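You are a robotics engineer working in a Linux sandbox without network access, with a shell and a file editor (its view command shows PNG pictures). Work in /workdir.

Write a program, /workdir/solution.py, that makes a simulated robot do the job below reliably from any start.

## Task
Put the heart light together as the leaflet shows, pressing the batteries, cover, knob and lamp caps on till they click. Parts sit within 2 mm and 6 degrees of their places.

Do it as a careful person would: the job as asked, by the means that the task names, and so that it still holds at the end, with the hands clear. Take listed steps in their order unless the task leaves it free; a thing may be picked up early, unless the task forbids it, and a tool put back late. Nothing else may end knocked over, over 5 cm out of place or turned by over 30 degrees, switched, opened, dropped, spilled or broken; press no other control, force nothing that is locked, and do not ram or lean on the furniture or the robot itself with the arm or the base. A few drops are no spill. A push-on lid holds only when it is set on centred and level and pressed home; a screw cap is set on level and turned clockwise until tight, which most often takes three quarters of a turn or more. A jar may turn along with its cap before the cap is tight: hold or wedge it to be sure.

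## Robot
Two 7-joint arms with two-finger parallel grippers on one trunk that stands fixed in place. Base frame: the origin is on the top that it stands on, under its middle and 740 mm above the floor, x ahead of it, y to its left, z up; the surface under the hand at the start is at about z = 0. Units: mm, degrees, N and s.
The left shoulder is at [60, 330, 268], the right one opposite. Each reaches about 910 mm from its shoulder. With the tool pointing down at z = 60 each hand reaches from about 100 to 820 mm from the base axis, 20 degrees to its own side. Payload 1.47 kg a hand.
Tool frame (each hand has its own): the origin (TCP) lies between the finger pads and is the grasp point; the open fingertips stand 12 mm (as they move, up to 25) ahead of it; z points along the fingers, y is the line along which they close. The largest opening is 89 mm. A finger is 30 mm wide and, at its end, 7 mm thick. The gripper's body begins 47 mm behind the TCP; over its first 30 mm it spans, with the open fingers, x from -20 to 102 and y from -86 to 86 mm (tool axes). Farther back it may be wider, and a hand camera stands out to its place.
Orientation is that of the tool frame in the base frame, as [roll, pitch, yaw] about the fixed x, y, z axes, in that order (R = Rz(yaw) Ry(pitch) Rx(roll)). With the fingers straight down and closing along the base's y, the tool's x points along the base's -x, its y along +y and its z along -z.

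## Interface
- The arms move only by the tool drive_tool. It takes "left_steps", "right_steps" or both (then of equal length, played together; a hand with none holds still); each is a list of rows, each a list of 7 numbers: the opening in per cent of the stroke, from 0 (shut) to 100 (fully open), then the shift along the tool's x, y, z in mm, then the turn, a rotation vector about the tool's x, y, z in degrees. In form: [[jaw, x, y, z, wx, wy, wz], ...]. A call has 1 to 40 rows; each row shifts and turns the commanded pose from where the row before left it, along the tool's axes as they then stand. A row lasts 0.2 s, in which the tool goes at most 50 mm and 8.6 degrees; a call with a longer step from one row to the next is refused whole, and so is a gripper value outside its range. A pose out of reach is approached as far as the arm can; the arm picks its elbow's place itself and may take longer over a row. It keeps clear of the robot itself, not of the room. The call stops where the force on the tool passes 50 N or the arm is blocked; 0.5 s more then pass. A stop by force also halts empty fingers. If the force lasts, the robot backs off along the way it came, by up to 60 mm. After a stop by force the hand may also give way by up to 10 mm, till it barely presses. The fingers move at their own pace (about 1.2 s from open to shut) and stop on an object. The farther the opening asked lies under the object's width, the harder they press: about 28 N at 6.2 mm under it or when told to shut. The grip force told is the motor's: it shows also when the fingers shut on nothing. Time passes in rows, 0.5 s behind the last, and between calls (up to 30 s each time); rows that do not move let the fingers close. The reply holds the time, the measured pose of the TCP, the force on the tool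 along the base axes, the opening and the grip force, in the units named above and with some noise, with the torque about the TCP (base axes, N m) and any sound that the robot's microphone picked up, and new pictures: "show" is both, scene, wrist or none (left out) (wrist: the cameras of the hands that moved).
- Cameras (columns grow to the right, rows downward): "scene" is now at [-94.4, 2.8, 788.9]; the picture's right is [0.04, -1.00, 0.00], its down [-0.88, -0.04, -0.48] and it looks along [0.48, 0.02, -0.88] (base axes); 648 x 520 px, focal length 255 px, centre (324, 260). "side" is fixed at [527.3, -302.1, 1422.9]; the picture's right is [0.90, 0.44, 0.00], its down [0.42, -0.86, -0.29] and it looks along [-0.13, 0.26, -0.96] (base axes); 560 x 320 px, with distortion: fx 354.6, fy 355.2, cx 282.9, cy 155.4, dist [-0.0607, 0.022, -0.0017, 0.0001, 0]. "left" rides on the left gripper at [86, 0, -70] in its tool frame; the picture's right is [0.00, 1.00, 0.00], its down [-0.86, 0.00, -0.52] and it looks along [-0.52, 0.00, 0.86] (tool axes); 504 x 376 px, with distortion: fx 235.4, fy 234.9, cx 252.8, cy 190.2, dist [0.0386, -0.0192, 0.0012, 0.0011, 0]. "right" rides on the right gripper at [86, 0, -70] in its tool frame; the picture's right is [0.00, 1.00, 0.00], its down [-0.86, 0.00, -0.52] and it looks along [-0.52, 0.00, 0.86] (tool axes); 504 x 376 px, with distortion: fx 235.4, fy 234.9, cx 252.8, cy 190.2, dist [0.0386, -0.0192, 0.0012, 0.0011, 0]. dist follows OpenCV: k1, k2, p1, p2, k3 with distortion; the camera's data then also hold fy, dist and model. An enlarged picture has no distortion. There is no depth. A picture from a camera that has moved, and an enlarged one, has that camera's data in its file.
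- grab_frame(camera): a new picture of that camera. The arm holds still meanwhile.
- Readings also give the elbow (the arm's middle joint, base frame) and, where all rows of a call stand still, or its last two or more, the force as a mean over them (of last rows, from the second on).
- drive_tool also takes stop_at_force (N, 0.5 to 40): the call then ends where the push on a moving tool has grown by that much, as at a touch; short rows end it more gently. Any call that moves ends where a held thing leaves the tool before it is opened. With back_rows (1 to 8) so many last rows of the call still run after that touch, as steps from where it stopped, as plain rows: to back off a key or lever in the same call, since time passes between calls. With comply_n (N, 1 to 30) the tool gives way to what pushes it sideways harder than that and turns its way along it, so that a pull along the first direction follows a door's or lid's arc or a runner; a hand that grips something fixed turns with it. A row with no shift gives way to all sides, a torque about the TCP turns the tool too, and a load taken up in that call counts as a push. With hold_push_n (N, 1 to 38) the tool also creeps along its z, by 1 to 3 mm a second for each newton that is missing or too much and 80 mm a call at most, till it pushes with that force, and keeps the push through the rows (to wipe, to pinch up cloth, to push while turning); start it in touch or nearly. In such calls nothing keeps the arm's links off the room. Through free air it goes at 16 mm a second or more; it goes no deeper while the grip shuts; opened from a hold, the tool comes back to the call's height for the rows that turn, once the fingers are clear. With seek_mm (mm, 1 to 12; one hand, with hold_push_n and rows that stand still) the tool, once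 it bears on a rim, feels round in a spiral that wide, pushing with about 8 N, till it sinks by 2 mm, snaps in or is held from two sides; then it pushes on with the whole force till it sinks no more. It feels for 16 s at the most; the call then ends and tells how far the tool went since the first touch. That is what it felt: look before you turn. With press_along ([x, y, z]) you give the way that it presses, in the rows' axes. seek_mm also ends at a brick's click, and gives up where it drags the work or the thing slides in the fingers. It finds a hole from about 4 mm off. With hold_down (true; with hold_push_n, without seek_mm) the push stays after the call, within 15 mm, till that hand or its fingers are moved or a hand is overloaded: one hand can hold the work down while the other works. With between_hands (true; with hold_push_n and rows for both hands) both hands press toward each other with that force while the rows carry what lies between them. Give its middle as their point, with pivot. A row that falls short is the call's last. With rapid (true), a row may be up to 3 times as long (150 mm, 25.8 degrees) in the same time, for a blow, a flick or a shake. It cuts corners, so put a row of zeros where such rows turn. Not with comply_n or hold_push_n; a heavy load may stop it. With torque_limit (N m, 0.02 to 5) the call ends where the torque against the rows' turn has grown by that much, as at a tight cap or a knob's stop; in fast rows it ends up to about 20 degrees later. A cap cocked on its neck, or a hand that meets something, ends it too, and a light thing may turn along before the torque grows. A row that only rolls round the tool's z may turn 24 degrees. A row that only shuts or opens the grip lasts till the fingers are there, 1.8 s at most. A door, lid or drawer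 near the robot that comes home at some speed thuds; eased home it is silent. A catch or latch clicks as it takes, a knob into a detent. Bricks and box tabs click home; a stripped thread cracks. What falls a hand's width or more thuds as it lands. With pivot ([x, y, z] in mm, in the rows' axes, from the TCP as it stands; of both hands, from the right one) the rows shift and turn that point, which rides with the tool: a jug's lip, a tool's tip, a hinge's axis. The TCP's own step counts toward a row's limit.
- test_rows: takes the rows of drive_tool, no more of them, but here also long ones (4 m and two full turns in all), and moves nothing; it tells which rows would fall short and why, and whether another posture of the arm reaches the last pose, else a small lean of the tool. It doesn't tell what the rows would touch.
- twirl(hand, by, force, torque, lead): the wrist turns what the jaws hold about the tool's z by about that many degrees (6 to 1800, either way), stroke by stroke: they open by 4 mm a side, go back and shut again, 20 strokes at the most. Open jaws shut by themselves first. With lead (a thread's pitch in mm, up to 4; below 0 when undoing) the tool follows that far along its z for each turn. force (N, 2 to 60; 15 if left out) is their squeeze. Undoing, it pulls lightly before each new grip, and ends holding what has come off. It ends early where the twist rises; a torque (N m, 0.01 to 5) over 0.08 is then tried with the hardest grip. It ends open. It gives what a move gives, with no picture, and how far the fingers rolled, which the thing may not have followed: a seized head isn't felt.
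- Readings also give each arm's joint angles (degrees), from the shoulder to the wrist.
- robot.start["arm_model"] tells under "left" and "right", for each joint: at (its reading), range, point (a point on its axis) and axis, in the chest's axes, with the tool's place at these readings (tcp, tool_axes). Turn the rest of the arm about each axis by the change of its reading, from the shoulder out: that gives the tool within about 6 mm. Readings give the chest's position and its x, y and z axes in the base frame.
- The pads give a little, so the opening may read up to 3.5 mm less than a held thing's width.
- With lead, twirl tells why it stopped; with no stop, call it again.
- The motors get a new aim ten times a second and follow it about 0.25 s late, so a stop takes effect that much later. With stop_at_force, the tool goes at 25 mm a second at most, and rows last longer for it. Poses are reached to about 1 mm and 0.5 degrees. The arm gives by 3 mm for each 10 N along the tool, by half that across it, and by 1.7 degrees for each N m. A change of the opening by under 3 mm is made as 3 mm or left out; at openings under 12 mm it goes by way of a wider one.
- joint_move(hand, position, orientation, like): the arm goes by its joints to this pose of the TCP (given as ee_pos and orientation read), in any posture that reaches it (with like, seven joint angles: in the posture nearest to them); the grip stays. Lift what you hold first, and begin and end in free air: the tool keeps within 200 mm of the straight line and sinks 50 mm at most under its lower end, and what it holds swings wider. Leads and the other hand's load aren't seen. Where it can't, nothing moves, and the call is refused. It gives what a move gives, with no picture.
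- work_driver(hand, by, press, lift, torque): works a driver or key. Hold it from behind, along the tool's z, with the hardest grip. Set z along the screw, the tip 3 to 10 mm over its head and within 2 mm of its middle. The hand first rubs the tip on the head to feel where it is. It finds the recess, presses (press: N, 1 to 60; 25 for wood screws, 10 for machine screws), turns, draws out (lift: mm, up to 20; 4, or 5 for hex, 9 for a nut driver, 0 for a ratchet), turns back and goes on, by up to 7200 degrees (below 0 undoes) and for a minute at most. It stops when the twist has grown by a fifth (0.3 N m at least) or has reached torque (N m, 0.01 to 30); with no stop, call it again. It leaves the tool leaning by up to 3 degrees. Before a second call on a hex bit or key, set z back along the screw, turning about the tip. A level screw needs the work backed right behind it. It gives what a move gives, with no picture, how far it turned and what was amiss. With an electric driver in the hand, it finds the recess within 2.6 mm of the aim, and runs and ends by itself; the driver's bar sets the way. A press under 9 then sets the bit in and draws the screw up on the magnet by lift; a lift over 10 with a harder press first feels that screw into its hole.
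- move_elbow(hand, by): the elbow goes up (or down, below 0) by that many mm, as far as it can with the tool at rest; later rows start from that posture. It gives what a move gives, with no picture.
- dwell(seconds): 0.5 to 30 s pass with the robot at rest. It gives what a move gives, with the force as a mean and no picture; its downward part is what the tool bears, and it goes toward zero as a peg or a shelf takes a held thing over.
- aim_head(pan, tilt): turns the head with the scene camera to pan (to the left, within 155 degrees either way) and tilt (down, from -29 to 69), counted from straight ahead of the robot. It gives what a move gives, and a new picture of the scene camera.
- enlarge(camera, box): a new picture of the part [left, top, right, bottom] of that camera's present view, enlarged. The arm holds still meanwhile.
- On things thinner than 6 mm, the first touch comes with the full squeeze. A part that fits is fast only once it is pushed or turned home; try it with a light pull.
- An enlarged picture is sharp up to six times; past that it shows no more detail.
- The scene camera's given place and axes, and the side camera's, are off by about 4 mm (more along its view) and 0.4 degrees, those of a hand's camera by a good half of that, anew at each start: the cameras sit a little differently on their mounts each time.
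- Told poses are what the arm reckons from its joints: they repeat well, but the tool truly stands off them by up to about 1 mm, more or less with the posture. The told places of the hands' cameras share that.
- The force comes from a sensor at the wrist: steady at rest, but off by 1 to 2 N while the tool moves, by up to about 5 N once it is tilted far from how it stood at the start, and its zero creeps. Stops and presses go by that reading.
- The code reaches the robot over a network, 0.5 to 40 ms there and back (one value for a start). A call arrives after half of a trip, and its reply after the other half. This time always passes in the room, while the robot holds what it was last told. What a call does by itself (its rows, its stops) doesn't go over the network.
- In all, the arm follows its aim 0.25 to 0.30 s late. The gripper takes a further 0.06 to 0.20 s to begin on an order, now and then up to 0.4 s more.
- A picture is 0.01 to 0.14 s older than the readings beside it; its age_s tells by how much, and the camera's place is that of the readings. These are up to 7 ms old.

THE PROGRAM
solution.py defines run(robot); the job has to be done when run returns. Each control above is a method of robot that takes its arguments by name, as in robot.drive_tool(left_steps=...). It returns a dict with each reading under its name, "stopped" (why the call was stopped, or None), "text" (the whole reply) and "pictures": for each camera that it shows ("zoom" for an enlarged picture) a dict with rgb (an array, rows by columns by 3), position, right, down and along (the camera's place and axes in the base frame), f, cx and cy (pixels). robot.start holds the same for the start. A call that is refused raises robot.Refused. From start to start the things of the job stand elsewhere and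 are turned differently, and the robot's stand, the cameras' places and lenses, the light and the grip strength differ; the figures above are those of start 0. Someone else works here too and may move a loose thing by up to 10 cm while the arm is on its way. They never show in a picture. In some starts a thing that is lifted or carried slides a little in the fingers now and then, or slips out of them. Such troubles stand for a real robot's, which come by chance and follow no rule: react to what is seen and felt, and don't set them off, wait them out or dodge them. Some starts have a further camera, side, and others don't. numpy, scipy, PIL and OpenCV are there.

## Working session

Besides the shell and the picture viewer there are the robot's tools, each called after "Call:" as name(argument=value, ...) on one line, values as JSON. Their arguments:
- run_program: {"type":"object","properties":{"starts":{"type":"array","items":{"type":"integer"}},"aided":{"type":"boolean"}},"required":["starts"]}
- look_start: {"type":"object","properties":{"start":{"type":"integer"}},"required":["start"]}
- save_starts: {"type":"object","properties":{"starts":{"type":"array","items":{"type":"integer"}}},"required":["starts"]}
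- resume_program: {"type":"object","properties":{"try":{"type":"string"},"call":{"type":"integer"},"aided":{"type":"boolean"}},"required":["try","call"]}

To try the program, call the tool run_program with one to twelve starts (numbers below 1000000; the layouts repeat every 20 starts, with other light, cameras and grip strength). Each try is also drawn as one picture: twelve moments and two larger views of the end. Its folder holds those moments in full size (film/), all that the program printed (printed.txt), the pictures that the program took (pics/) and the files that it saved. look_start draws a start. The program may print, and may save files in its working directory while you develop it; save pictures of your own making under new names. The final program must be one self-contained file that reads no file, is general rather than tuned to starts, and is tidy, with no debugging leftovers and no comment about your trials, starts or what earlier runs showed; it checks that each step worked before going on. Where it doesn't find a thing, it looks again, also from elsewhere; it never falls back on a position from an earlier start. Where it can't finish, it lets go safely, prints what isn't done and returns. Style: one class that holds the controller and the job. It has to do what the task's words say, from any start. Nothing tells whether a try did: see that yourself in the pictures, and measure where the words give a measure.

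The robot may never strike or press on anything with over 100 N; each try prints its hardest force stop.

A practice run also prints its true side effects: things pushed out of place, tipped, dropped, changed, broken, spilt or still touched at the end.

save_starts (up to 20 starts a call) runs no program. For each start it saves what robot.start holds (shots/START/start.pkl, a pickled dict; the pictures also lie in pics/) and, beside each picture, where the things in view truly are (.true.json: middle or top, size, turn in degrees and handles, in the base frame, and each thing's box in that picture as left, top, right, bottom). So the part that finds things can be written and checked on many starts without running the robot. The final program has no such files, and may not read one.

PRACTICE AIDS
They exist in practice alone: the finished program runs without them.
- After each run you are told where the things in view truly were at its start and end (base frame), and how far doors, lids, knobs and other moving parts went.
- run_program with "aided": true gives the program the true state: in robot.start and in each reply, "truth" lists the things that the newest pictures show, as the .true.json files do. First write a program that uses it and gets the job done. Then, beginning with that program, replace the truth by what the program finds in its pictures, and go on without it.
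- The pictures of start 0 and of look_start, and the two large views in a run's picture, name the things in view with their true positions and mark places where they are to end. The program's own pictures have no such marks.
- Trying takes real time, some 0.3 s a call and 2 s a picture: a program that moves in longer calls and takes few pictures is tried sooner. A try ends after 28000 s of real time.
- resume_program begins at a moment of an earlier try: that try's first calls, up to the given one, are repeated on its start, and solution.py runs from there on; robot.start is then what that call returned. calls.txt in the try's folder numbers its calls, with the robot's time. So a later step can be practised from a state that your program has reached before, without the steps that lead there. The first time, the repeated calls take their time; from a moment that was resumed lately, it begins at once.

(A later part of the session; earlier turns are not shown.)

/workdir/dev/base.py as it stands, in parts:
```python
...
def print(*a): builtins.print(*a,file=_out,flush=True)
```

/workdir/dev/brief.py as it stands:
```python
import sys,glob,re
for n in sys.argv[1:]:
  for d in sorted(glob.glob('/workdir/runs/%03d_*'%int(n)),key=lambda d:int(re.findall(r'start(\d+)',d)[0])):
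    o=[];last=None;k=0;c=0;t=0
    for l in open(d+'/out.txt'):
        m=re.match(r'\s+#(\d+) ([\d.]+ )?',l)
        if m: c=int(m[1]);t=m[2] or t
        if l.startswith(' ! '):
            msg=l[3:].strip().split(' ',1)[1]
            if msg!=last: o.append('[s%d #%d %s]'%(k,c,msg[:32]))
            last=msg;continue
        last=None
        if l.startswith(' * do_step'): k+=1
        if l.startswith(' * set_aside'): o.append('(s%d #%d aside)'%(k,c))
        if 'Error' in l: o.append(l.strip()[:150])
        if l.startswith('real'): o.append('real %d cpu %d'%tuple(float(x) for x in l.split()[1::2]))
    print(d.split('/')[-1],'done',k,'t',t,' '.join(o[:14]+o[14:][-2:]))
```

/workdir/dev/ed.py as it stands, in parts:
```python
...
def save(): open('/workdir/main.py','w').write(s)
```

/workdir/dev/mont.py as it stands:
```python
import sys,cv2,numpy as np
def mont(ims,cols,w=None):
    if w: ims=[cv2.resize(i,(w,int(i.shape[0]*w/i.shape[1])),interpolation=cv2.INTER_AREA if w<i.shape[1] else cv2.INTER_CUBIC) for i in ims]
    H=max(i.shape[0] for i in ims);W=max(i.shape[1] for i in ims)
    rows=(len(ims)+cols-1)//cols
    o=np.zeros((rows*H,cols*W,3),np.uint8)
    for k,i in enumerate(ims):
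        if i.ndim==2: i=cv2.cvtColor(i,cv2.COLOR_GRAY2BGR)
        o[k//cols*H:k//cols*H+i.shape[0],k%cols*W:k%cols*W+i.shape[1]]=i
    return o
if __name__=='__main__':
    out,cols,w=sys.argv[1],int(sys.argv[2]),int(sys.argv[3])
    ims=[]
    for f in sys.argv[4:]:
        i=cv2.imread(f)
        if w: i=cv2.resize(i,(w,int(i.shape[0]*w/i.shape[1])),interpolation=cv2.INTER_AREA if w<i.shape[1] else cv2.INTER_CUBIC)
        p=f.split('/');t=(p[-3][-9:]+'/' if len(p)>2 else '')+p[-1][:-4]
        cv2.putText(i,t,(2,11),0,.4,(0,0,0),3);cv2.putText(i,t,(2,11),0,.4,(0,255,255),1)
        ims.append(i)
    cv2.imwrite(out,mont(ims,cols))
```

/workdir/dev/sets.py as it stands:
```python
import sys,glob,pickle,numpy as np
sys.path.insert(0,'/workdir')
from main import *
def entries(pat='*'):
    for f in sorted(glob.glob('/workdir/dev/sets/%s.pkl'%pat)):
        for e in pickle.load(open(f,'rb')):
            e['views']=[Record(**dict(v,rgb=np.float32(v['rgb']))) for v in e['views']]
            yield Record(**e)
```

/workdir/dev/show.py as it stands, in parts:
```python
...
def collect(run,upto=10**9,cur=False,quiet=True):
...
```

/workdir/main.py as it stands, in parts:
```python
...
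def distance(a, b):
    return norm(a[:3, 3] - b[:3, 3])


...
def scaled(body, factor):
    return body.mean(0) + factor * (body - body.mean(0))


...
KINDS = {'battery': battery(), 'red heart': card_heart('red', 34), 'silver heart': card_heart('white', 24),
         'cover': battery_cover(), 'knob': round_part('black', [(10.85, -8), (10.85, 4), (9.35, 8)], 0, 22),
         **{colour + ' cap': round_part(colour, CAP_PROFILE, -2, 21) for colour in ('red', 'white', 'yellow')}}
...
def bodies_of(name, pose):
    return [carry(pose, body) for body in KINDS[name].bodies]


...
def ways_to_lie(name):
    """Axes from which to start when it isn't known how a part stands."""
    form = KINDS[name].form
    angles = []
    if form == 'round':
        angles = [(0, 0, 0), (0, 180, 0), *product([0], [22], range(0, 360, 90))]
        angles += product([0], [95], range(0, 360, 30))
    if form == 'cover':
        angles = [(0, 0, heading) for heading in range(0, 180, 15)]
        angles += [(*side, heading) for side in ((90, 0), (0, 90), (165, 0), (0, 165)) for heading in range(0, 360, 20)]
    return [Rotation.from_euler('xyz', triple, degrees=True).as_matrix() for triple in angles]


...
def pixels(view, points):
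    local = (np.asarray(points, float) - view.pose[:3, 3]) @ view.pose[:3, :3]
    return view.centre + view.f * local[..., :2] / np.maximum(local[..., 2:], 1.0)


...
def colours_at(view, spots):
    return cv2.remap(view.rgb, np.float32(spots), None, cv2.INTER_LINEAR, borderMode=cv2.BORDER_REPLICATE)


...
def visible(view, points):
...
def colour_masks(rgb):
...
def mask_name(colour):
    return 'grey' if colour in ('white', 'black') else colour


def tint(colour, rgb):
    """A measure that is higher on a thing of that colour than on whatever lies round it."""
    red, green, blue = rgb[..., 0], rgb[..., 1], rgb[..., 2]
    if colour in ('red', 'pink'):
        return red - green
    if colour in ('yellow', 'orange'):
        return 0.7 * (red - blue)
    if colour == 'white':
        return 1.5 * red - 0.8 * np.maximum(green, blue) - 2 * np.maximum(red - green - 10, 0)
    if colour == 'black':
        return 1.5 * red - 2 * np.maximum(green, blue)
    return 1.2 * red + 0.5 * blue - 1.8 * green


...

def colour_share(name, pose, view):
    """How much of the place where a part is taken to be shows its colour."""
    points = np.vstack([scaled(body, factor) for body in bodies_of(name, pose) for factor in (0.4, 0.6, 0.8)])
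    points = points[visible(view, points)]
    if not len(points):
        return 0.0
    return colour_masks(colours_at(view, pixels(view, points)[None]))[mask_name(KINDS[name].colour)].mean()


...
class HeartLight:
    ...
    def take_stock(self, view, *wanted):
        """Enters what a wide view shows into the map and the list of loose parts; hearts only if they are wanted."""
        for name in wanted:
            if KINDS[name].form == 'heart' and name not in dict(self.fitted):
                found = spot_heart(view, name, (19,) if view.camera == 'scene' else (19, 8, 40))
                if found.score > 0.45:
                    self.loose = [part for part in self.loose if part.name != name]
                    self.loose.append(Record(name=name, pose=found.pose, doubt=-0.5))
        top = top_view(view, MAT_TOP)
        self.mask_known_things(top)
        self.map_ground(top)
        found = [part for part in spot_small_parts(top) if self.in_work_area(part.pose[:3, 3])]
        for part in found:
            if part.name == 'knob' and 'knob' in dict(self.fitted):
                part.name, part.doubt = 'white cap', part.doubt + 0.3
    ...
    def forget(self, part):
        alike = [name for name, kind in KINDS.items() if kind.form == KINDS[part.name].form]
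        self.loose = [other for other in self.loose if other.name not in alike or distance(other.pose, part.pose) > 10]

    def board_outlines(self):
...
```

Call:
run_program(starts=[7,12,13], aided=true)

```text
start 7: the program ran to its end; ended at 719 s after 501 calls; force stops 0; side effects: none; picture: runs/015_start7/film.png
truly, at the start (base frame, mm): lamp board middle [397.0, -114.0, 21.0], turned -91.0 degrees; red card heart middle [419.0, 135.0, 17.0], turned -90.0 degrees; silver card heart middle [418.0, -375.0, 17.0], turned -90.0 degrees; orange battery middle [492.0, 317.0, 11.0], turned 22.0 degrees; orange battery middle [382.0, 314.0, 12.0], turned -59.0 degrees; pink battery cover middle [418.0, -555.0, 21.0], turned 137.0 degrees; black knob middle [512.0, -562.0, 14.0], turned 31.0 degrees; red lamp cap middle [171.0, 54.0, 10.0], turned -15.0 degrees; red lamp cap middle [336.0, -578.0, 10.0], turned -133.0 degrees; white lamp cap middle [265.0, -305.0, 16.0], turned -90.0 degrees; white lamp cap middle [280.0, -483.0, 16.0], turned 2.0 degrees; white lamp cap middle [244.0, 216.0, 16.0], turned -155.0 degrees; white lamp cap middle [285.0, 113.0, 16.0], turned 147.0 degrees; yellow lamp cap middle [436.0, 320.0, 16.0], turned -27.0 degrees; yellow lamp cap middle [278.0, -433.0, 16.0], turned -72.0 degrees; yellow lamp cap middle [261.0, 47.0, 16.0], turned 85.0 degrees
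truly, at the end (base frame, mm): lamp board middle [397.0, -114.0, 21.0], turned -91.0 degrees; red card heart middle [397.0, -113.0, 25.0], turned -91.0 degrees; silver card heart middle [397.0, -114.0, 30.0], turned -91.0 degrees; orange battery middle [416.0, -114.0, 31.0], turned -91.0 degrees; orange battery middle [390.0, -114.0, 31.0], turned -91.0 degrees; pink battery cover middle [403.0, -114.0, 37.0], turned -91.0 degrees; black knob middle [318.0, -200.0, 33.0], turned 91.0 degrees; red lamp cap middle [319.0, -112.0, 43.0], turned -55.0 degrees; red lamp cap middle [447.0, -115.0, 43.0], turned -33.0 degrees; white lamp cap middle [359.0, -149.0, 43.0], turned -90.0 degrees; white lamp cap middle [448.0, -194.0, 43.0], turned 62.0 degrees; white lamp cap middle [451.0, -36.0, 43.0], turned 165.0 degrees; white lamp cap middle [360.0, -77.0, 43.0], turned 48.0 degrees; yellow lamp cap middle [474.0, -75.0, 43.0], turned -67.0 degrees; yellow lamp cap middle [473.0, -155.0, 43.0], turned -13.0 degrees; yellow lamp cap middle [401.0, -42.0, 43.0], turned 45.0 degrees
The heart light is put together.

start 12: the program ran to its end; ended at 657 s after 465 calls; force stops 0; side effects: none; picture: runs/015_start12/film.png
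truly, at the start (base frame, mm): lamp board middle [416.0, -18.0, 21.0], turned -96.0 degrees; red card heart middle [424.0, 243.0, 17.0], turned -91.0 degrees; silver card heart middle [418.0, -275.0, 17.0], turned -90.0 degrees; orange battery middle [315.0, 450.0, 9.0], turned -116.0 degrees; orange battery middle [466.0, 429.0, 11.0], turned 88.0 degrees; pink battery cover middle [510.0, -447.0, 21.0], turned 147.0 degrees; black knob middle [366.0, -464.0, 14.0], turned -52.0 degrees; red lamp cap middle [130.0, 249.0, 10.0], turned -39.0 degrees; red lamp cap middle [271.0, -472.0, 14.0], turned -29.0 degrees; white lamp cap middle [282.0, -198.0, 16.0], turned -100.0 degrees; white lamp cap middle [300.0, -290.0, 16.0], turned -97.0 degrees; white lamp cap middle [273.0, 342.0, 16.0], turned -91.0 degrees; white lamp cap middle [203.0, 146.0, 10.0], turned -176.0 degrees; yellow lamp cap middle [312.0, 376.0, 16.0], turned -174.0 degrees; yellow lamp cap middle [303.0, -400.0, 16.0], turned 74.0 degrees; yellow lamp cap middle [264.0, 237.0, 16.0], turned 131.0 degrees
truly, at the end (base frame, mm): lamp board middle [416.0, -17.0, 21.0], turned -95.0 degrees; red card heart middle [415.0, -17.0, 25.0], turned -96.0 degrees; silver card heart middle [415.0, -18.0, 30.0], turned -95.0 degrees; orange battery middle [409.0, -17.0, 31.0], turned -95.0 degrees; orange battery middle [435.0, -19.0, 31.0], turned -95.0 degrees; pink battery cover middle [236.0, -94.0, 27.0], turned -50.0 degrees; black knob middle [366.0, -464.0, 14.0], turned -52.0 degrees; red lamp cap middle [130.0, 249.0, 10.0], turned -39.0 degrees; red lamp cap middle [271.0, -472.0, 14.0], turned -29.0 degrees; white lamp cap middle [282.0, -198.0, 16.0], turned -100.0 degrees; white lamp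 cap middle [300.0, -290.0, 16.0], turned -97.0 degrees; white lamp cap middle [273.0, 342.0, 16.0], turned -91.0 degrees; white lamp cap middle [203.0, 146.0, 10.0], turned -176.0 degrees; yellow lamp cap middle [312.0, 376.0, 16.0], turned -174.0 degrees; yellow lamp cap middle [303.0, -400.0, 16.0], turned 74.0 degrees; yellow lamp cap middle [264.0, 237.0, 16.0], turned 131.0 degrees
cover: neither hand can get at it; looking again.
cover: it is not where it was seen; looking again.
cover: neither hand can get at it; looking again.
cover: it is not where it was seen; looking again.
cover: it is not where it was seen; looking again.
cover: it is not where it was seen; looking again.

start 13: the program ran to its end; ended at 217 s after 129 calls; force stops 0; side effects: none; picture: runs/015_start13/film.png
truly, at the start (base frame, mm): lamp board middle [330.0, -18.0, 21.0], turned -87.0 degrees; red card heart middle [369.0, 235.0, 17.0], turned -90.0 degrees; silver card heart middle [368.0, -275.0, 17.0], turned -90.0 degrees; orange battery middle [307.0, 393.0, 11.0], turned 83.0 degrees; orange battery middle [194.0, 385.0, 11.0], turned -144.0 degrees; pink battery cover middle [294.0, -448.0, 21.0], turned -115.0 degrees; black knob middle [472.0, -443.0, 14.0], turned 24.0 degrees; red lamp cap middle [219.0, 192.0, 16.0], turned -64.0 degrees; red lamp cap middle [184.0, -434.0, 16.0], turned 93.0 degrees; white lamp cap middle [226.0, -196.0, 16.0], turned 66.0 degrees; white lamp cap middle [394.0, -406.0, 16.0], turned -92.0 degrees; white lamp cap middle [215.0, 330.0, 16.0], turned -90.0 degrees; white lamp cap middle [75.0, 208.0, 10.0], turned 65.0 degrees; yellow lamp cap middle [267.0, 432.0, 14.0], turned 131.0 degrees; yellow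 lamp cap middle [226.0, -301.0, 16.0], turned 17.0 degrees; yellow lamp cap middle [166.0, 216.0, 10.0], turned -159.0 degrees
truly, at the end (base frame, mm): lamp board middle [330.0, -18.0, 21.0], turned -87.0 degrees; red card heart middle [369.0, 235.0, 17.0], turned -90.0 degrees; silver card heart middle [368.0, -275.0, 17.0], turned -90.0 degrees; orange battery middle [349.0, -17.0, 31.0], turned -87.0 degrees; orange battery middle [323.0, -18.0, 31.0], turned -87.0 degrees; pink battery cover middle [294.0, -448.0, 21.0], turned -115.0 degrees; red lamp cap middle [219.0, 192.0, 16.0], turned -64.0 degrees; red lamp cap middle [184.0, -434.0, 16.0], turned 93.0 degrees; white lamp cap middle [226.0, -196.0, 16.0], turned 66.0 degrees; white lamp cap middle [394.0, -406.0, 16.0], turned -92.0 degrees; white lamp cap middle [215.0, 330.0, 16.0], turned -90.0 degrees; white lamp cap middle [75.0, 208.0, 10.0], turned 65.0 degrees; yellow lamp cap middle [267.0, 432.0, 14.0], turned 131.0 degrees; yellow lamp cap middle [226.0, -301.0, 16.0], turned 17.0 degrees; yellow lamp cap middle [166.0, 216.0, 10.0], turned -159.0 degrees; yellow lamp cap middle [216.0, -377.0, 16.0], turned 1.0 degrees
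red heart: neither hand can get at it; looking again.
red heart: neither hand can get at it; looking again.
```

```bash
cd /workdir && python3 dev/brief.py 15; cat dev/lg.py | head -30; grep -n "^ [*!]" runs/015_start13/out.txt | tail -12 | cut -c1-250; grep -c test runs/015_start13/out.txt; grep "test" runs/015_start13/out.txt | tail -5 | cut -c1-250
```

```text
015_start7 done 16 t 719.5  real 1025 cpu 30
015_start12 done 4 t 656.6  [s4 #150 neither hand can get at it] (s4 #182 aside) (s4 #210 aside) (s4 #247 aside) (s4 #271 aside) (s4 #295 aside) [s4 #303 it is not where it was seen] [s4 #311 neither hand can get at it] [s4 #339 it is not where it was seen] [s4 #377 it is not where it was seen] [s4 #406 it is not where it was seen] [s4 #463 it is nowhere to be seen] real 652 cpu 57
015_start13 done 2 t 217.2  [s2 #120 neither hand can get at it] [s2 #124 neither hand can get at it] [s2 #128 neither hand can get at it] real 230 cpu 12
"""dev/lg.py RUN.START from to : log lines between call numbers"""
import sys,re
sys.path.insert(0,'/workdir/dev')
from replay import rundir
a,b=int(sys.argv[2]),int(sys.argv[3]);c=0;nt=0
for l in open(rundir(sys.argv[1])+'/out.txt'):
    m=re.match(r'\s+#(\d+)',l)
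    if m: c=int(m[1])
    if a<=c<=b:
        nt=nt+1 if ' test ' in l else 0
        if nt>int(sys.argv[4] if len(sys.argv)>4 else 2): continue
        l=re.sub(r'<pose=[^>]*n=(\d+)>',r'v\1',l.strip());l=re.sub(r'\s+',' ',l).replace(', ',',').replace("{'stop_at_force': ",'{').replace('drive ','').replace('name=','').replace('pose=','').replace(' hand would fall short','')
        l=re.sub(r"'stopped in row \d+ \(\w+ hand\): TOUCH'",'TOUCH',l)
        print(l[:260])
135: * find red heart [0, 0, 27] -> <name=red heart pose=[ 571.9  -178.63   18.71] h-59.0 t0.2>
136: ! choose_grasp neither hand can get at it
137: ! pick neither hand can get at it
141: * measure_board  -> <pose=[316.74  67.24 255.22] h3.3 t148.6 n=125>
143: * take_stock <pose=[316.74  67.24 255.22] h3.3 t148.6 n=125> red heart -> None
145: * find red heart [0, 0, 27] -> <name=red heart pose=[ 571.9  -178.63   18.71] h-59.0 t0.2>
146: ! choose_grasp neither hand can get at it
147: ! pick neither hand can get at it
150: * measure_board  -> <pose=[316.84  67.34 255.52] h3.3 t148.6 n=129>
152: * take_stock <pose=[316.84  67.34 255.52] h3.3 t148.6 n=129> red heart -> None
154: * find red heart [0, 0, 27] -> <name=red heart pose=[ 571.9  -178.63   18.71] h-59.0 t0.2>
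155: ! choose_grasp neither hand can get at it
3
      #77 test left hand would fall short: row 11 (row 11: the arm would meet the robot's body; short by 18.0 mm and 0.0 degrees; another posture of the arm reaches the last pose)
      #86 test left hand would fall short: row 15 (row 15: the arm would meet the robot's body; short by 20.0 mm and 0.0 degrees; another posture of the arm reaches the last pose)
      #99 test left hand would fall short: row 15 (row 15: the arm would meet the robot's body; short by 10.0 mm and 0.0 degrees; another posture of the arm reaches the last pose)
```

```bash
cd /workdir && grep -n "^ [*!]" runs/015_start12/out.txt | grep -n -i "cover" | head -50 | cut -c1-260
```

```text
78:185: * find cover [0, 5.70, 32] -> <name=cover pose=[ 509.94 -450.17   16.  ] h147.5 t0.0>
79:186: * choose_grasp <name=cover pose=[ 509.94 -450.17   16.  ] h147.5 t0.0> [0, 5.70, 32] -> <tool=[ 509.94 -450.17   51.99] h-47.5 t180.0 direct=True cost=1.17 hand=right>
80:188: * take_stock <pose=[ 596.92 -435.72  198.52] h-82.2 t148.8 n=151> cover -> None
81:190: * measure_part <name=cover pose=[ 501.1  -447.23    2.18] h-32.3 t177.8> [<pose=[ 596.92 -435.72  198.52] h-82.2 t148.8 n=152>] -> <pose=[ 501.1  -447.23    2.18] h-32.3 t177.8 score=0.81>
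84:195: * take_stock <pose=[ 596.62 -435.32  260.12] h-82.2 t148.8 n=156> cover -> None
85:197: * find cover [0, 5.70, 32] -> <name=cover pose=[ 508.08 -447.1    16.  ] h148.4 t0.0>
86:198: * choose_grasp <name=cover pose=[ 508.08 -447.1    16.  ] h148.4 t0.0> [0, 5.70, 32] -> <tool=[ 508.08 -447.1    51.99] h-1.6 t180.0 direct=True cost=1.17 hand=right>
87:200: * take_stock <pose=[ 557.33 -375.33  196.88] h-36.5 t148.5 n=160> cover -> None
88:202: * measure_part <name=cover pose=[ 509.92 -446.07   16.27] h147.6 t0.4> [<pose=[ 557.33 -375.33  196.88] h-36.5 t148.5 n=161>] -> <pose=[ 509.92 -446.07   16.27] h147.6 t0.4 score=1.00>
89:203: * choose_grasp <name=cover pose=[ 509.92 -446.07   16.27] h147.6 t0.4> [0, 5.70, 32] -> <tool=[ 510.07 -445.84   52.26] h-2.4 t179.6 direct=True cost=1.32 hand=right>
90:205: * measure_part <name=cover pose=[ 513.62 -446.29   20.01] h-32.5 t179.9> [<pose=[ 557.33 -375.33  196.88] h-36.5 t148.5 n=161>, <pose=[ 597.64 -446.    162.52] h-92.3 t148.6 n=164>] -> <pose=[ 510.84 -446.3    15.29] h-32.5 t179.9 score=0.99>
91:206: * choose_grasp <name=cover pose=[ 513.62 -446.29   20.01] h-32.5 t179.9> [0, 5.70, 32] -> <tool=[ 507.32 -456.18   33.1 ] h57.4 t125.0 direct=False cost=174.42 hand=right>
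92:209: * measure_part <name=cover pose=[ 509.44 -447.46   20.06] h147.5 t179.4> [<pose=[ 557.33 -375.33  196.88] h-36.5 t148.5 n=161>, <pose=[ 597.64 -446.    162.52] h-92.3 t148.6 n=164>, <pose=[ 483.32 -488.53  168.  ] h-32.5 t156.4 n=168>] -> <pose=[ 510.2
93:210: * choose_grasp <name=cover pose=[ 509.44 -447.46   20.06] h147.5 t179.4> [0, 5.70, 32] -> <tool=[ 503.16 -457.36   33.16] h57.3 t125.0 direct=False cost=173.96 hand=right>
94:216: * pick <name=cover pose=[ 509.44 -447.46   20.06] h147.5 t179.4> [0, 5.70, 32] -> True
99:229: * find cover [0, 5.70, 32] -> <name=cover pose=[231.13 -40.3   25.95] h109.6 t91.7>
100:230: * choose_grasp <name=cover pose=[231.13 -40.3   25.95] h109.6 t91.7> [0, 5.70, 32] -> <tool=[231.13 -40.28  43.06] h19.6 t180.0 direct=False cost=144.54 hand=right>
101:232: * take_stock <pose=[251.14  44.41 188.33] h-15.2 t149.0 n=186> cover -> None
102:234: * measure_part <name=cover pose=[232.36 -39.23  26.61] h110.1 t89.4> [<pose=[251.14  44.41 188.33] h-15.2 t149.0 n=187>] -> <pose=[232.36 -39.23  26.61] h110.1 t89.4 score=0.90>
103:237: * choose_grasp <name=cover pose=[232.36 -39.23  26.61] h110.1 t89.4> [0, 5.70, 32] -> <tool=[241.06 -36.    41.54] h-160.0 t135.0 direct=False cost=109.95 hand=left>
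104:240: * measure_part <name=cover pose=[231.85 -40.84  26.55] h109.8 t88.9> [<pose=[251.14  44.41 188.33] h-15.2 t149.0 n=187>, <pose=[256.92 -30.06 181.89] h110.4 t166.1 n=194>] -> <pose=[231.75 -40.88  25.89] h109.8 t88.9 score=0.84>
105:241: * choose_grasp <name=cover pose=[231.85 -40.84  26.55] h109.8 t88.9> [0, 5.70, 32] -> <tool=[232.37 -40.6   44.12] h-160.2 t165.0 direct=False cost=133.57 hand=left>
106:243: * measure_part <name=cover pose=[232.04 -41.    26.39] h109.8 t89.9> [<pose=[251.14  44.41 188.33] h-15.2 t149.0 n=187>, <pose=[256.92 -30.06 181.89] h110.4 t166.1 n=194>, <pose=[180.91 -58.5  173.45] h109.8 t164.0 n=197>] -> <pose=[232.04 -41.    26.
107:244: * choose_grasp <name=cover pose=[232.04 -41.    26.39] h109.8 t89.9> [0, 5.70, 32] -> <tool=[232.56 -40.78  43.95] h-160.2 t165.0 direct=False cost=134.35 hand=left>
108:250: * pick <name=cover pose=[232.04 -41.    26.39] h109.8 t89.9> [0, 5.70, 32] -> True
113:262: * find cover [0, 5.70, 32] -> <name=cover pose=[219.93  40.31  26.21] h170.2 t90.1>
114:263: * choose_grasp <name=cover pose=[219.93  40.31  26.21] h170.2 t90.1> [0, 5.70, 32] -> <tool=[222.34  54.12  36.03] h-99.7 t125.0 direct=False cost=99.30 hand=left>
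115:265: * take_stock <pose=[308.83 130.83 172.9 ] h-150.3 t137.1 n=214> cover -> None
116:267: * measure_part <name=cover pose=[220.39  39.98  26.51] h-9.5 t90.5> [<pose=[308.83 130.83 172.9 ] h-150.3 t137.1 n=215>] -> <pose=[220.27  39.85  26.31] h-9.5 t90.5 score=0.99>
117:270: * choose_grasp <name=cover pose=[220.39  39.98  26.51] h-9.5 t90.5> [0, 5.70, 32] -> <tool=[219.29  33.82  42.93] h-99.3 t146.0 direct=False cost=119.69 hand=left>
118:272: * measure_part <name=cover pose=[219.95  39.52  26.39] h-9.6 t90.6> [<pose=[308.83 130.83 172.9 ] h-150.3 t137.1 n=215>, <pose=[196.82 -97.81  86.61] h170.6 t115.0 n=221>] -> <pose=[220.    39.82  26.26] h-9.6 t90.6 score=0.94>
119:275: * choose_grasp <name=cover pose=[219.95  39.52  26.39] h-9.6 t90.6> [0, 5.70, 32] -> <tool=[219.45  36.59  43.25] h-99.6 t170.0 direct=False cost=135.65 hand=left>
120:277: * measure_part <name=cover pose=[219.62  39.27  26.39] h-9.6 t89.9> [<pose=[308.83 130.83 172.9 ] h-150.3 t137.1 n=215>, <pose=[196.82 -97.81  86.61] h170.6 t115.0 n=221>, <pose=[202.1  -66.41 136.35] h170.6 t138.8 n=227>] -> <pose=[219.7   39.73  25.
121:280: * choose_grasp <name=cover pose=[219.62  39.27  26.39] h-9.6 t89.9> [0, 5.70, 32] -> <tool=[219.17  36.33  43.25] h-99.6 t170.0 direct=False cost=135.15 hand=left>
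122:282: * measure_part <name=cover pose=[219.92  40.32  26.32] h170.3 t89.9> [<pose=[308.83 130.83 172.9 ] h-150.3 t137.1 n=215>, <pose=[196.82 -97.81  86.61] h170.6 t115.0 n=221>, <pose=[202.1  -66.41 136.35] h170.6 t138.8 n=227> ..4] -> <pose=[219.96  40.55
123:283: * choose_grasp <name=cover pose=[219.92  40.32  26.32] h170.3 t89.9> [0, 5.70, 32] -> <tool=[220.66  44.69  42.85] h-99.7 t165.0 direct=False cost=131.12 hand=left>
124:290: * pick <name=cover pose=[219.92  40.32  26.32] h170.3 t89.9> [0, 5.70, 32] -> True
129:302: * find cover [0, 5.70, 32] -> <name=cover pose=[240.13 -70.01  26.66] h150.3 t90.1>
130:303: * choose_grasp <name=cover pose=[240.13 -70.01  26.66] h150.3 t90.1> [0, 5.70, 32] -> <tool=[247.09 -57.83  36.47] h-119.5 t125.0 direct=False cost=99.34 hand=left>
131:305: * take_stock <pose=[353.42 -14.53 173.86] h-170.0 t137.3 n=251> cover -> None
132:307: * measure_part <name=cover pose=[240.55 -69.41  26.51] h150.6 t89.4> [<pose=[353.42 -14.53 173.86] h-170.0 t137.3 n=252>] -> <pose=[240.45 -69.46  26.38] h150.6 t89.4 score=0.99>
133:308: * choose_grasp <name=cover pose=[240.55 -69.41  26.51] h150.6 t89.4> [0, 5.70, 32] -> <tool=[245.06 -61.31  41.44] h-119.6 t135.0 direct=False cost=109.95 hand=left>
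134:310: * measure_part <name=cover pose=[240.36 -69.54  26.52] h150.4 t89.0> [<pose=[353.42 -14.53 173.86] h-170.0 t137.3 n=252>, <pose=[252.15 -46.27 180.25] h150.5 t166.3 n=255>] -> <pose=[240.34 -69.59  26.24] h150.4 t89.0 score=0.94>
135:311: * choose_grasp <name=cover pose=[240.36 -69.54  26.52] h150.4 t89.0> [0, 5.70, 32] -> <tool=[242.52 -65.67  43.06] h-119.6 t165.0 direct=False cost=130.46 hand=left>
136:313: * measure_part <name=cover pose=[240.38 -69.6   26.43] h150.4 t89.3> [<pose=[353.42 -14.53 173.86] h-170.0 t137.3 n=252>, <pose=[252.15 -46.27 180.25] h150.5 t166.3 n=255>, <pose=[ 214.06 -112.37  172.23] h150.3 t163.9 n=258>] -> <pose=[240.39 -69.58 
137:314: * choose_grasp <name=cover pose=[240.38 -69.6   26.43] h150.4 t89.3> [0, 5.70, 32] -> <tool=[242.57 -65.76  42.96] h-119.6 t165.0 direct=False cost=130.64 hand=left>
138:320: * pick <name=cover pose=[240.38 -69.6   26.43] h150.4 t89.3> [0, 5.70, 32] -> True
143:332: * find cover [0, 5.70, 32] -> <name=cover pose=[239.99  19.8   26.72] h170.2 t90.2>
144:333: * choose_grasp <name=cover pose=[239.99  19.8   26.72] h170.2 t90.2> [0, 5.70, 32] -> <tool=[242.36  33.62  36.54] h-99.8 t125.0 direct=False cost=99.39 hand=left>
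145:335: * take_stock <pose=[327.06 111.62 173.58] h-150.3 t137.2 n=275> cover -> None
```

```bash
cd /workdir && sed -n 1,22p runs/015_start13/out.txt | cut -c1-420; cat dev/show.py | head -50
```

```text
      #1 1.6 drive l  [399.8, 348.9, 370.2] [-180.0, 0.3, -179.8] F [-0.1, 0.1, -0.1] w 88.8 0.0 q [76, -51, -45, 115, -35, 102, -145] 
      #2 5.2 joint l  [351.0, 574.6, 349.9] [179.7, 0.0, 40.2] F [-0.3, -0.4, -0.4] w 88.8 0.1 q [-38, -18, -1, 116, 0, 82, 0] 
      #3 5.9 drive r  [365.9, -140.2, 370.4] [179.9, 0.1, -179.9] F [0.0, 0.0, 0.1] w 88.8 0.1 q [61, -24, -22, 115, -9, 87, -139] 
      #4 9.4 joint r  [350.6, -574.6, 349.6] [-179.7, 0.0, -40.1] F [-0.3, -0.1, 0.2] w 88.8 0.1 q [-38, -19, -1, 116, 0, 82, 0] 
 * find_board <pose=[-97.2  -1.4 786.2] h-91.2 t153.7 n=6> -> <pose=[330.67 -13.38   0.02] h-86.7 t0.0 score=0.62>
 * take_stock <pose=[-97.2  -1.4 786.2] h-91.2 t153.7 n=7> red heart silver heart -> None
     loose red(218,198) yellow(165,221) white(73,213) battery(307,401) red_heart(366,239)
 * take_stock <pose=[-97.2  -1.4 786.2] h-91.2 t153.7 n=8> red heart silver heart -> None
     loose yellow(225,-297) white(225,-191) white(394,-402) knob(477,-442) red(218,198) yellow(165,221) white(73,213) battery(307,401) red_heart(571,-178) silver_heart(365,-269)
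      #10 16.7 drive r  [345.4, -33.8, 148.5] [179.4, 0.0, -50.6] F [-0.1, -0.3, 0.0] w 88.8 0.1 q [-32, -19, 76, 134, 24, 53, 78] 
      #13 21.2 drive r  [341.5, 10.0, 149.5] [179.8, 0.0, 64.5] F [-0.2, -0.2, 0.2] w 88.8 0.0 q [-19, 1, 70, 130, -1, 49, -12] 
      #16 25.6 drive r  [306.3, -12.9, 149.9] [179.9, 0.3, 179.8] F [-0.2, -0.1, 0.1] w 88.8 0.0 q [-1, -11, 52, 138, 11, 49, -136] 
 * find_board <pose=[399.84 -99.73 217.6 ] h-140.6 t148.9 n=11> [9, 9, 6 ..6] -> <pose=[330.33 -18.45   3.25] h-86.8 t0.2 score=0.91>
 * find_board <pose=[378.54  87.06 218.6 ] h-25.5 t148.9 n=14> [9, 9, 6 ..6] -> <pose=[330.57 -16.95   2.81] h-86.8 t0.2 score=0.93>
 * find_board <pose=[220.44 -12.22 218.55] h89.8 t148.6 n=17> [9, 9, 6 ..6] -> <pose=[329.29 -17.42   3.4 ] h-86.8 t0.2 score=0.95>
 * calibrate  -> None
     board [330.06 -17.63   0.  ] h-86.8 t0.0 score 0.95 [ 84.74   0.17 -65.87]
      #19 34.7 drive r  [351.2, -574.6, 349.1] [-179.5, -0.1, -39.9] F [-0.1, -0.2, 0.3] w 88.8 0.0 q [-76, -22, 28, 116, 11, 83, -10] 
      #21 39.7 drive l  [343.6, 1.3, 147.8] [-179.8, -0.1, 47.6] F [0.0, 0.1, -0.2] w 88.8 0.1 q [-41, -16, 87, 130, 21, 52, 80] 
      #24 44.2 drive l  [339.8, -40.5, 148.7] [180.0, 0.3, -67.3] F [0.1, 0.1, 0.1] w 88.8 0.0 q [-66, -10, 118, 124, 11, 51, -22] 
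      #27 48.6 drive l  [305.3, -16.7, 150.7] [-179.6, 0.1, 178.0] F [-0.1, -0.2, 0.2] w 88.8 0.1 q [-67, 5, 122, 133, -5, 48, -122] 
 * find_board <pose=[401.    64.61 217.5 ] h-42.4 t149.0 n=22> [9, 9, 6 ..6] -> <pose=[328.01 -16.1   -0.97] h-86.8 t0.3 score=0.93>
"""dev/show.py RUN spec... ; spec: N (picture with best fit), Nt (top view + masks), Nr raw. Uses the run's own solution.py unless CUR=1."""
import sys,os,io,contextlib,cv2,numpy as np
sys.path.insert(0,'/workdir/dev')
from replay import *
from mont import mont
def collect(run,upto=10**9,cur=False,quiet=True):
    g=module(None if cur else open(rundir(run)+'/solution.py').read())
    D=dict(fits={},tops={},views={},g=g)
    f0=g['fit']
    def fit(views,outlines,*a,**k):
        r=f0(views,outlines,*a,**k)
        for v in views: D['fits'].setdefault(v.n,[]).append((len(views),r.score,outlines,r.pose,v))
        return r
    g['fit']=fit
    t0=g['top_view']
    def tv(view,h):
        t=t0(view,h);D['tops'][view.n]=t;return t
    g['top_view']=tv
    H=g['HeartLight'];l0=H.look
    def look(self,*a,**k):
        v=l0(self,*a,**k);D['views'][v.n]=v;D['job']=self;return v
    H.look=look
    with contextlib.redirect_stdout(io.StringIO() if quiet else sys.stdout):
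        try: g['run'](Replay(run,upto))
        except End as e: D['end']=str(e)
        except Exception as e: D['end']=repr(e)
    return D
COL=dict(red=(0,0,255),orange=(0,128,255),yellow=(0,255,255),pink=(255,128,255),grey=(230,230,230),table=(0,110,0),mat=(200,120,0),navy=(110,0,0))
def picture(D,spec):
    n=int(spec.rstrip('tr'));g=D['g']
    if spec.endswith('t'):
        t=D['tops'][n];a=np.uint8(t.rgb[...,::-1]);m=np.zeros_like(a)
        for c in('table','mat','navy','grey','red','orange','yellow','pink'): m[t.masks[c]]=COL[c]
        xs,ys=np.nonzero(t.seen);w=np.s_[xs.min():xs.max(),ys.min():ys.max()]
        return [a[w][::-1,::-1].copy(),m[w][::-1,::-1].copy()]
    v=D['views'][n];im=cv2.resize(np.uint8(v.rgb[...,::-1]),None,fx=2,fy=2,interpolation=cv2.INTER_CUBIC);txt=spec
    if n in D['fits'] and not spec.endswith('r'):
        k,sc,outs,pose,v=max(D['fits'][n],key=lambda e:e[:2]);txt+=' %.2f'%sc
        for o in outs:
            for u in g['pixels'](v,g['carry'](pose,g['contour'](v,pose,o)[0])): cv2.circle(im,tuple(np.int32((u*2+.5)*16)),28,(0,255,0),-1,cv2.LINE_AA,4)
    cv2.putText(im,txt,(5,40),0,1.4,(0,255,255),3);return [im]
if __name__=='__main__':
    for f in glob.glob('/workdir/v/*.png'): os.remove(f)
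    groups=[]
    for a in sys.argv[1:]:
        if '.' in a or not groups: groups.append((a,[]))
        else: groups[-1][1].append(a)
    ims=[]
    for run,specs in groups:
        D=collect(run,max(int(s.rstrip('tr')) for s in specs)+8,bool(os.environ.get('CUR')))
```

View /workdir/shots/13/pics/000_scene.png

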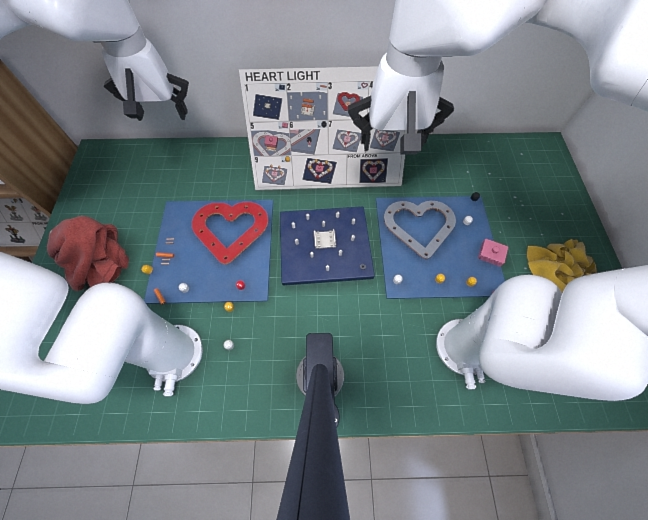

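```bash
cd /workdir && cat > /tmp/d.py <<'EOF'
import sys; sys.path.insert(0,'/workdir/dev')
from show import *
np.set_printoptions(precision=2,suppress=True)
D=collect('15.12',166); g=D['g']
for n in (152,164):
    print(n)
    for k,sc,o,p,v in D['fits'][n][:14]: print('  ',k,'%.2f'%sc,g['_p'](p))
    print(len(D['fits'][n]))
EOF
python3 /tmp/d.py; python3 dev/show.py 15.12 152 164 15.13 8
```

```text
152
   1 0.81 [ 501.54 -447.28    3.96] h147.6 t1.3
   1 0.09 [ 500.9  -446.64    4.05] h-1.1 t0.4
   1 0.07 [ 501.59 -446.76    4.09] h15.5 t2.5
   1 0.06 [ 500.67 -447.55    3.69] h31.7 t0.1
   1 0.19 [ 501.45 -447.47    4.47] h49.8 t2.4
   1 0.47 [ 499.81 -446.22    1.36] h57.4 t11.7
   1 0.15 [ 501.88 -447.58    3.94] h65.5 t3.7
   1 0.07 [ 501.25 -446.45    2.81] h87.5 t5.6
   1 0.06 [ 500.82 -447.14    3.33] h105.6 t1.2
   1 0.07 [ 501.46 -447.76    3.72] h124.0 t0.6
   1 0.49 [ 502.77 -445.52    6.77] h144.7 t11.2
   1 0.79 [ 501.04 -447.06    3.13] h147.8 t3.4
   1 0.14 [ 503.12 -447.21    4.73] h158.4 t2.5
   1 0.06 [ 503.58 -447.12    2.78] h1.2 t91.0
86
164
   2 0.76 [ 510.03 -446.12   15.98] h147.9 t1.4
   2 0.07 [ 510.55 -445.7    16.34] h-2.5 t0.9
   2 0.06 [ 510.18 -445.78   16.15] h14.4 t1.0
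   2 0.08 [ 509.94 -446.21   16.41] h32.8 t1.9
   2 0.24 [ 509.51 -445.91   17.23] h47.9 t14.5
   2 0.18 [ 510.23 -446.23   17.15] h65.5 t5.0
   2 0.18 [ 510.42 -446.22   17.06] h67.7 t11.0
   2 0.07 [ 510.55 -445.48   16.31] h87.9 t2.6
   2 0.08 [ 510.24 -445.91   16.19] h105.1 t2.1
   2 0.07 [ 510.04 -446.13   16.31] h124.1 t2.7
   2 0.76 [ 510.05 -446.08   16.33] h147.8 t1.9
   2 0.76 [ 510.05 -446.08   16.33] h147.8 t1.9
   2 0.33 [ 510.4  -445.98   16.47] h152.0 t6.3
   2 0.06 [ 510.24 -445.55   16.44] h2.0 t89.2
87
```

View /workdir/v/a.png

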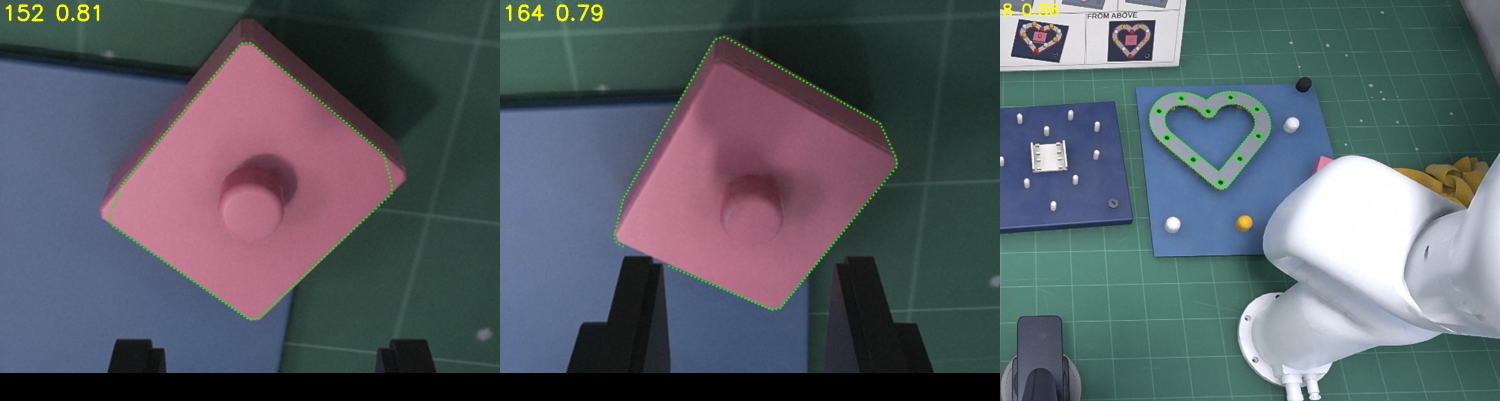

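```bash
cd /workdir && cat /tmp/c.py; cat dev/mkset.py; ls dev/sets; cat > e_tmp.py <<'EOF'
from dev.ed import *
rep("""        angles += [(*side, heading) for side in ((90, 0), (0, 90), (165, 0), (0, 165)) for heading in range(0, 360, 20)]""",
    """        angles += [(*side, heading) for side in ((90, 0), (0, 90)) for heading in range(0, 360, 20)]""")
rep("""    if colour in ('red', 'pink'):
        return red - green
""","""    if colour == 'red':
        return red - green
    if colour == 'pink':
        return 200 * (red - green) / (red + green + 30)
""")
rep('''def colour_share(name, pose, view):
    """How much of the place where a part is taken to be shows its colour."""
    points = np.vstack([scaled(body, factor) for body in bodies_of(name, pose) for factor in (0.4, 0.6, 0.8)])
    points = points[visible(view, points)]
    if not len(points):
        return 0.0
    return colour_masks(colours_at(view, pixels(view, points)[None]))[mask_name(KINDS[name].colour)].mean()
''','''def colour_share(name, pose, view):
    """How much of the place where a part is taken to be shows its colour; up to half of it may be hidden."""
    points = np.vstack([scaled(body, factor) for body in bodies_of(name, pose) for factor in (0.4, 0.6, 0.8)])
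    seen = visible(view, points)
    coloured = colour_masks(colours_at(view, pixels(view, points)[None]))[mask_name(KINDS[name].colour)][0]
    return np.mean(seen & coloured) / max(seen.mean(), 0.5)
''')
rep('''                if found.score > 0.45:
                    self.loose = [part for part in self.loose if part.name != name]''','''                if found.score > 0.45 and colour_share(name, found.pose, view) > 0.5:
                    self.loose = [part for part in self.loose if part.name != name]''')
rep('''        alike = [name for name, kind in KINDS.items() if kind.form == KINDS[part.name].form]
        self.loose = [other for other in self.loose if other.name not in alike or distance(other.pose, part.pose) > 10]
''','''        form = KINDS[part.name].form
        self.loose = [other for other in self.loose if KINDS[other.name].form != form
                      or (form in ('round', 'battery') and distance(other.pose, part.pose) > 10)]
''')
save()
EOF
python3 e_tmp.py
```

```text
import sys,time;sys.path.insert(0,'/workdir/dev')
from sets import *
np.set_printoptions(precision=2,suppress=True,linewidth=200)
S={}
for e in entries():
    t=time.time();f=fit_part(e.name,e.guess,e.views);t=time.time()-t
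    c=colour_share(e.name,f.pose,e.views[-1]) if f.score else 0
    g=f.score>0.4 and f.score+c>1.12;w=0
    if g and e.name=='knob' and f.score<0.85: w=fit_part('white cap',f.pose,e.views).score;g=w<f.score+.1
    if g!=(e.pose is not None) or 1.0<f.score+c<1.4 or w: print(e.run,e.views[-1].n,e.name,'old %.2f new %.2f col %.2f white %.2f'%(e.score,f.score,c,w),g)
    if g: S.setdefault(e.name,[]).append((f.score,c,t))
for n,r in S.items(): print(n,len(r),np.percentile(r,[0,50,100],axis=0).T.ravel())
"""dev/mkset.py RUN : saves all measure_part calls (inputs, results) of a run to dev/sets/"""
import sys,glob,pickle,os,io,contextlib,copy,numpy as np
sys.path.insert(0,'/workdir/dev')
from replay import *
from multiprocessing import Pool
def one(run):
    g=module(open(rundir(run)+'/solution.py').read());H=g['HeartLight'];m0=H.measure_part;out=[]
    def mp(self,part,views):
        e=dict(run=run,name=part.name,guess=part.pose.copy(),views=[dict(vars(v),rgb=np.uint8(v.rgb)) for v in views],pose=None,score=0)
        e['ground']=float(self.ground[g['map_cells'](g['carry'](part.pose,g['lattice']((-12,0,12),(-12,0,12),(0,))))].min())
        out.append(e);r=m0(self,part,views);e.update(pose=part.pose.copy(),score=r.score);return r
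    H.measure_part=mp
    with contextlib.redirect_stdout(io.StringIO()):
        try: g['run'](Replay(run))
        except End as e: pass
    pickle.dump(out,open('/workdir/dev/sets/%s.pkl'%run,'wb'));return len(out)
if __name__=='__main__':
    os.makedirs('/workdir/dev/sets',exist_ok=True)
    runs=['%s.%s'%(sys.argv[1],d.split('start')[1]) for d in glob.glob('/workdir/runs/%03d_*'%int(sys.argv[1]))]
    print(Pool(4).map(one,runs))
12.0.pkl
12.10.pkl
12.11.pkl
12.14.pkl
12.2.pkl
12.3.pkl
12.4.pkl
12.5.pkl
12.6.pkl
12.7.pkl
12.8.pkl
12.9.pkl
```

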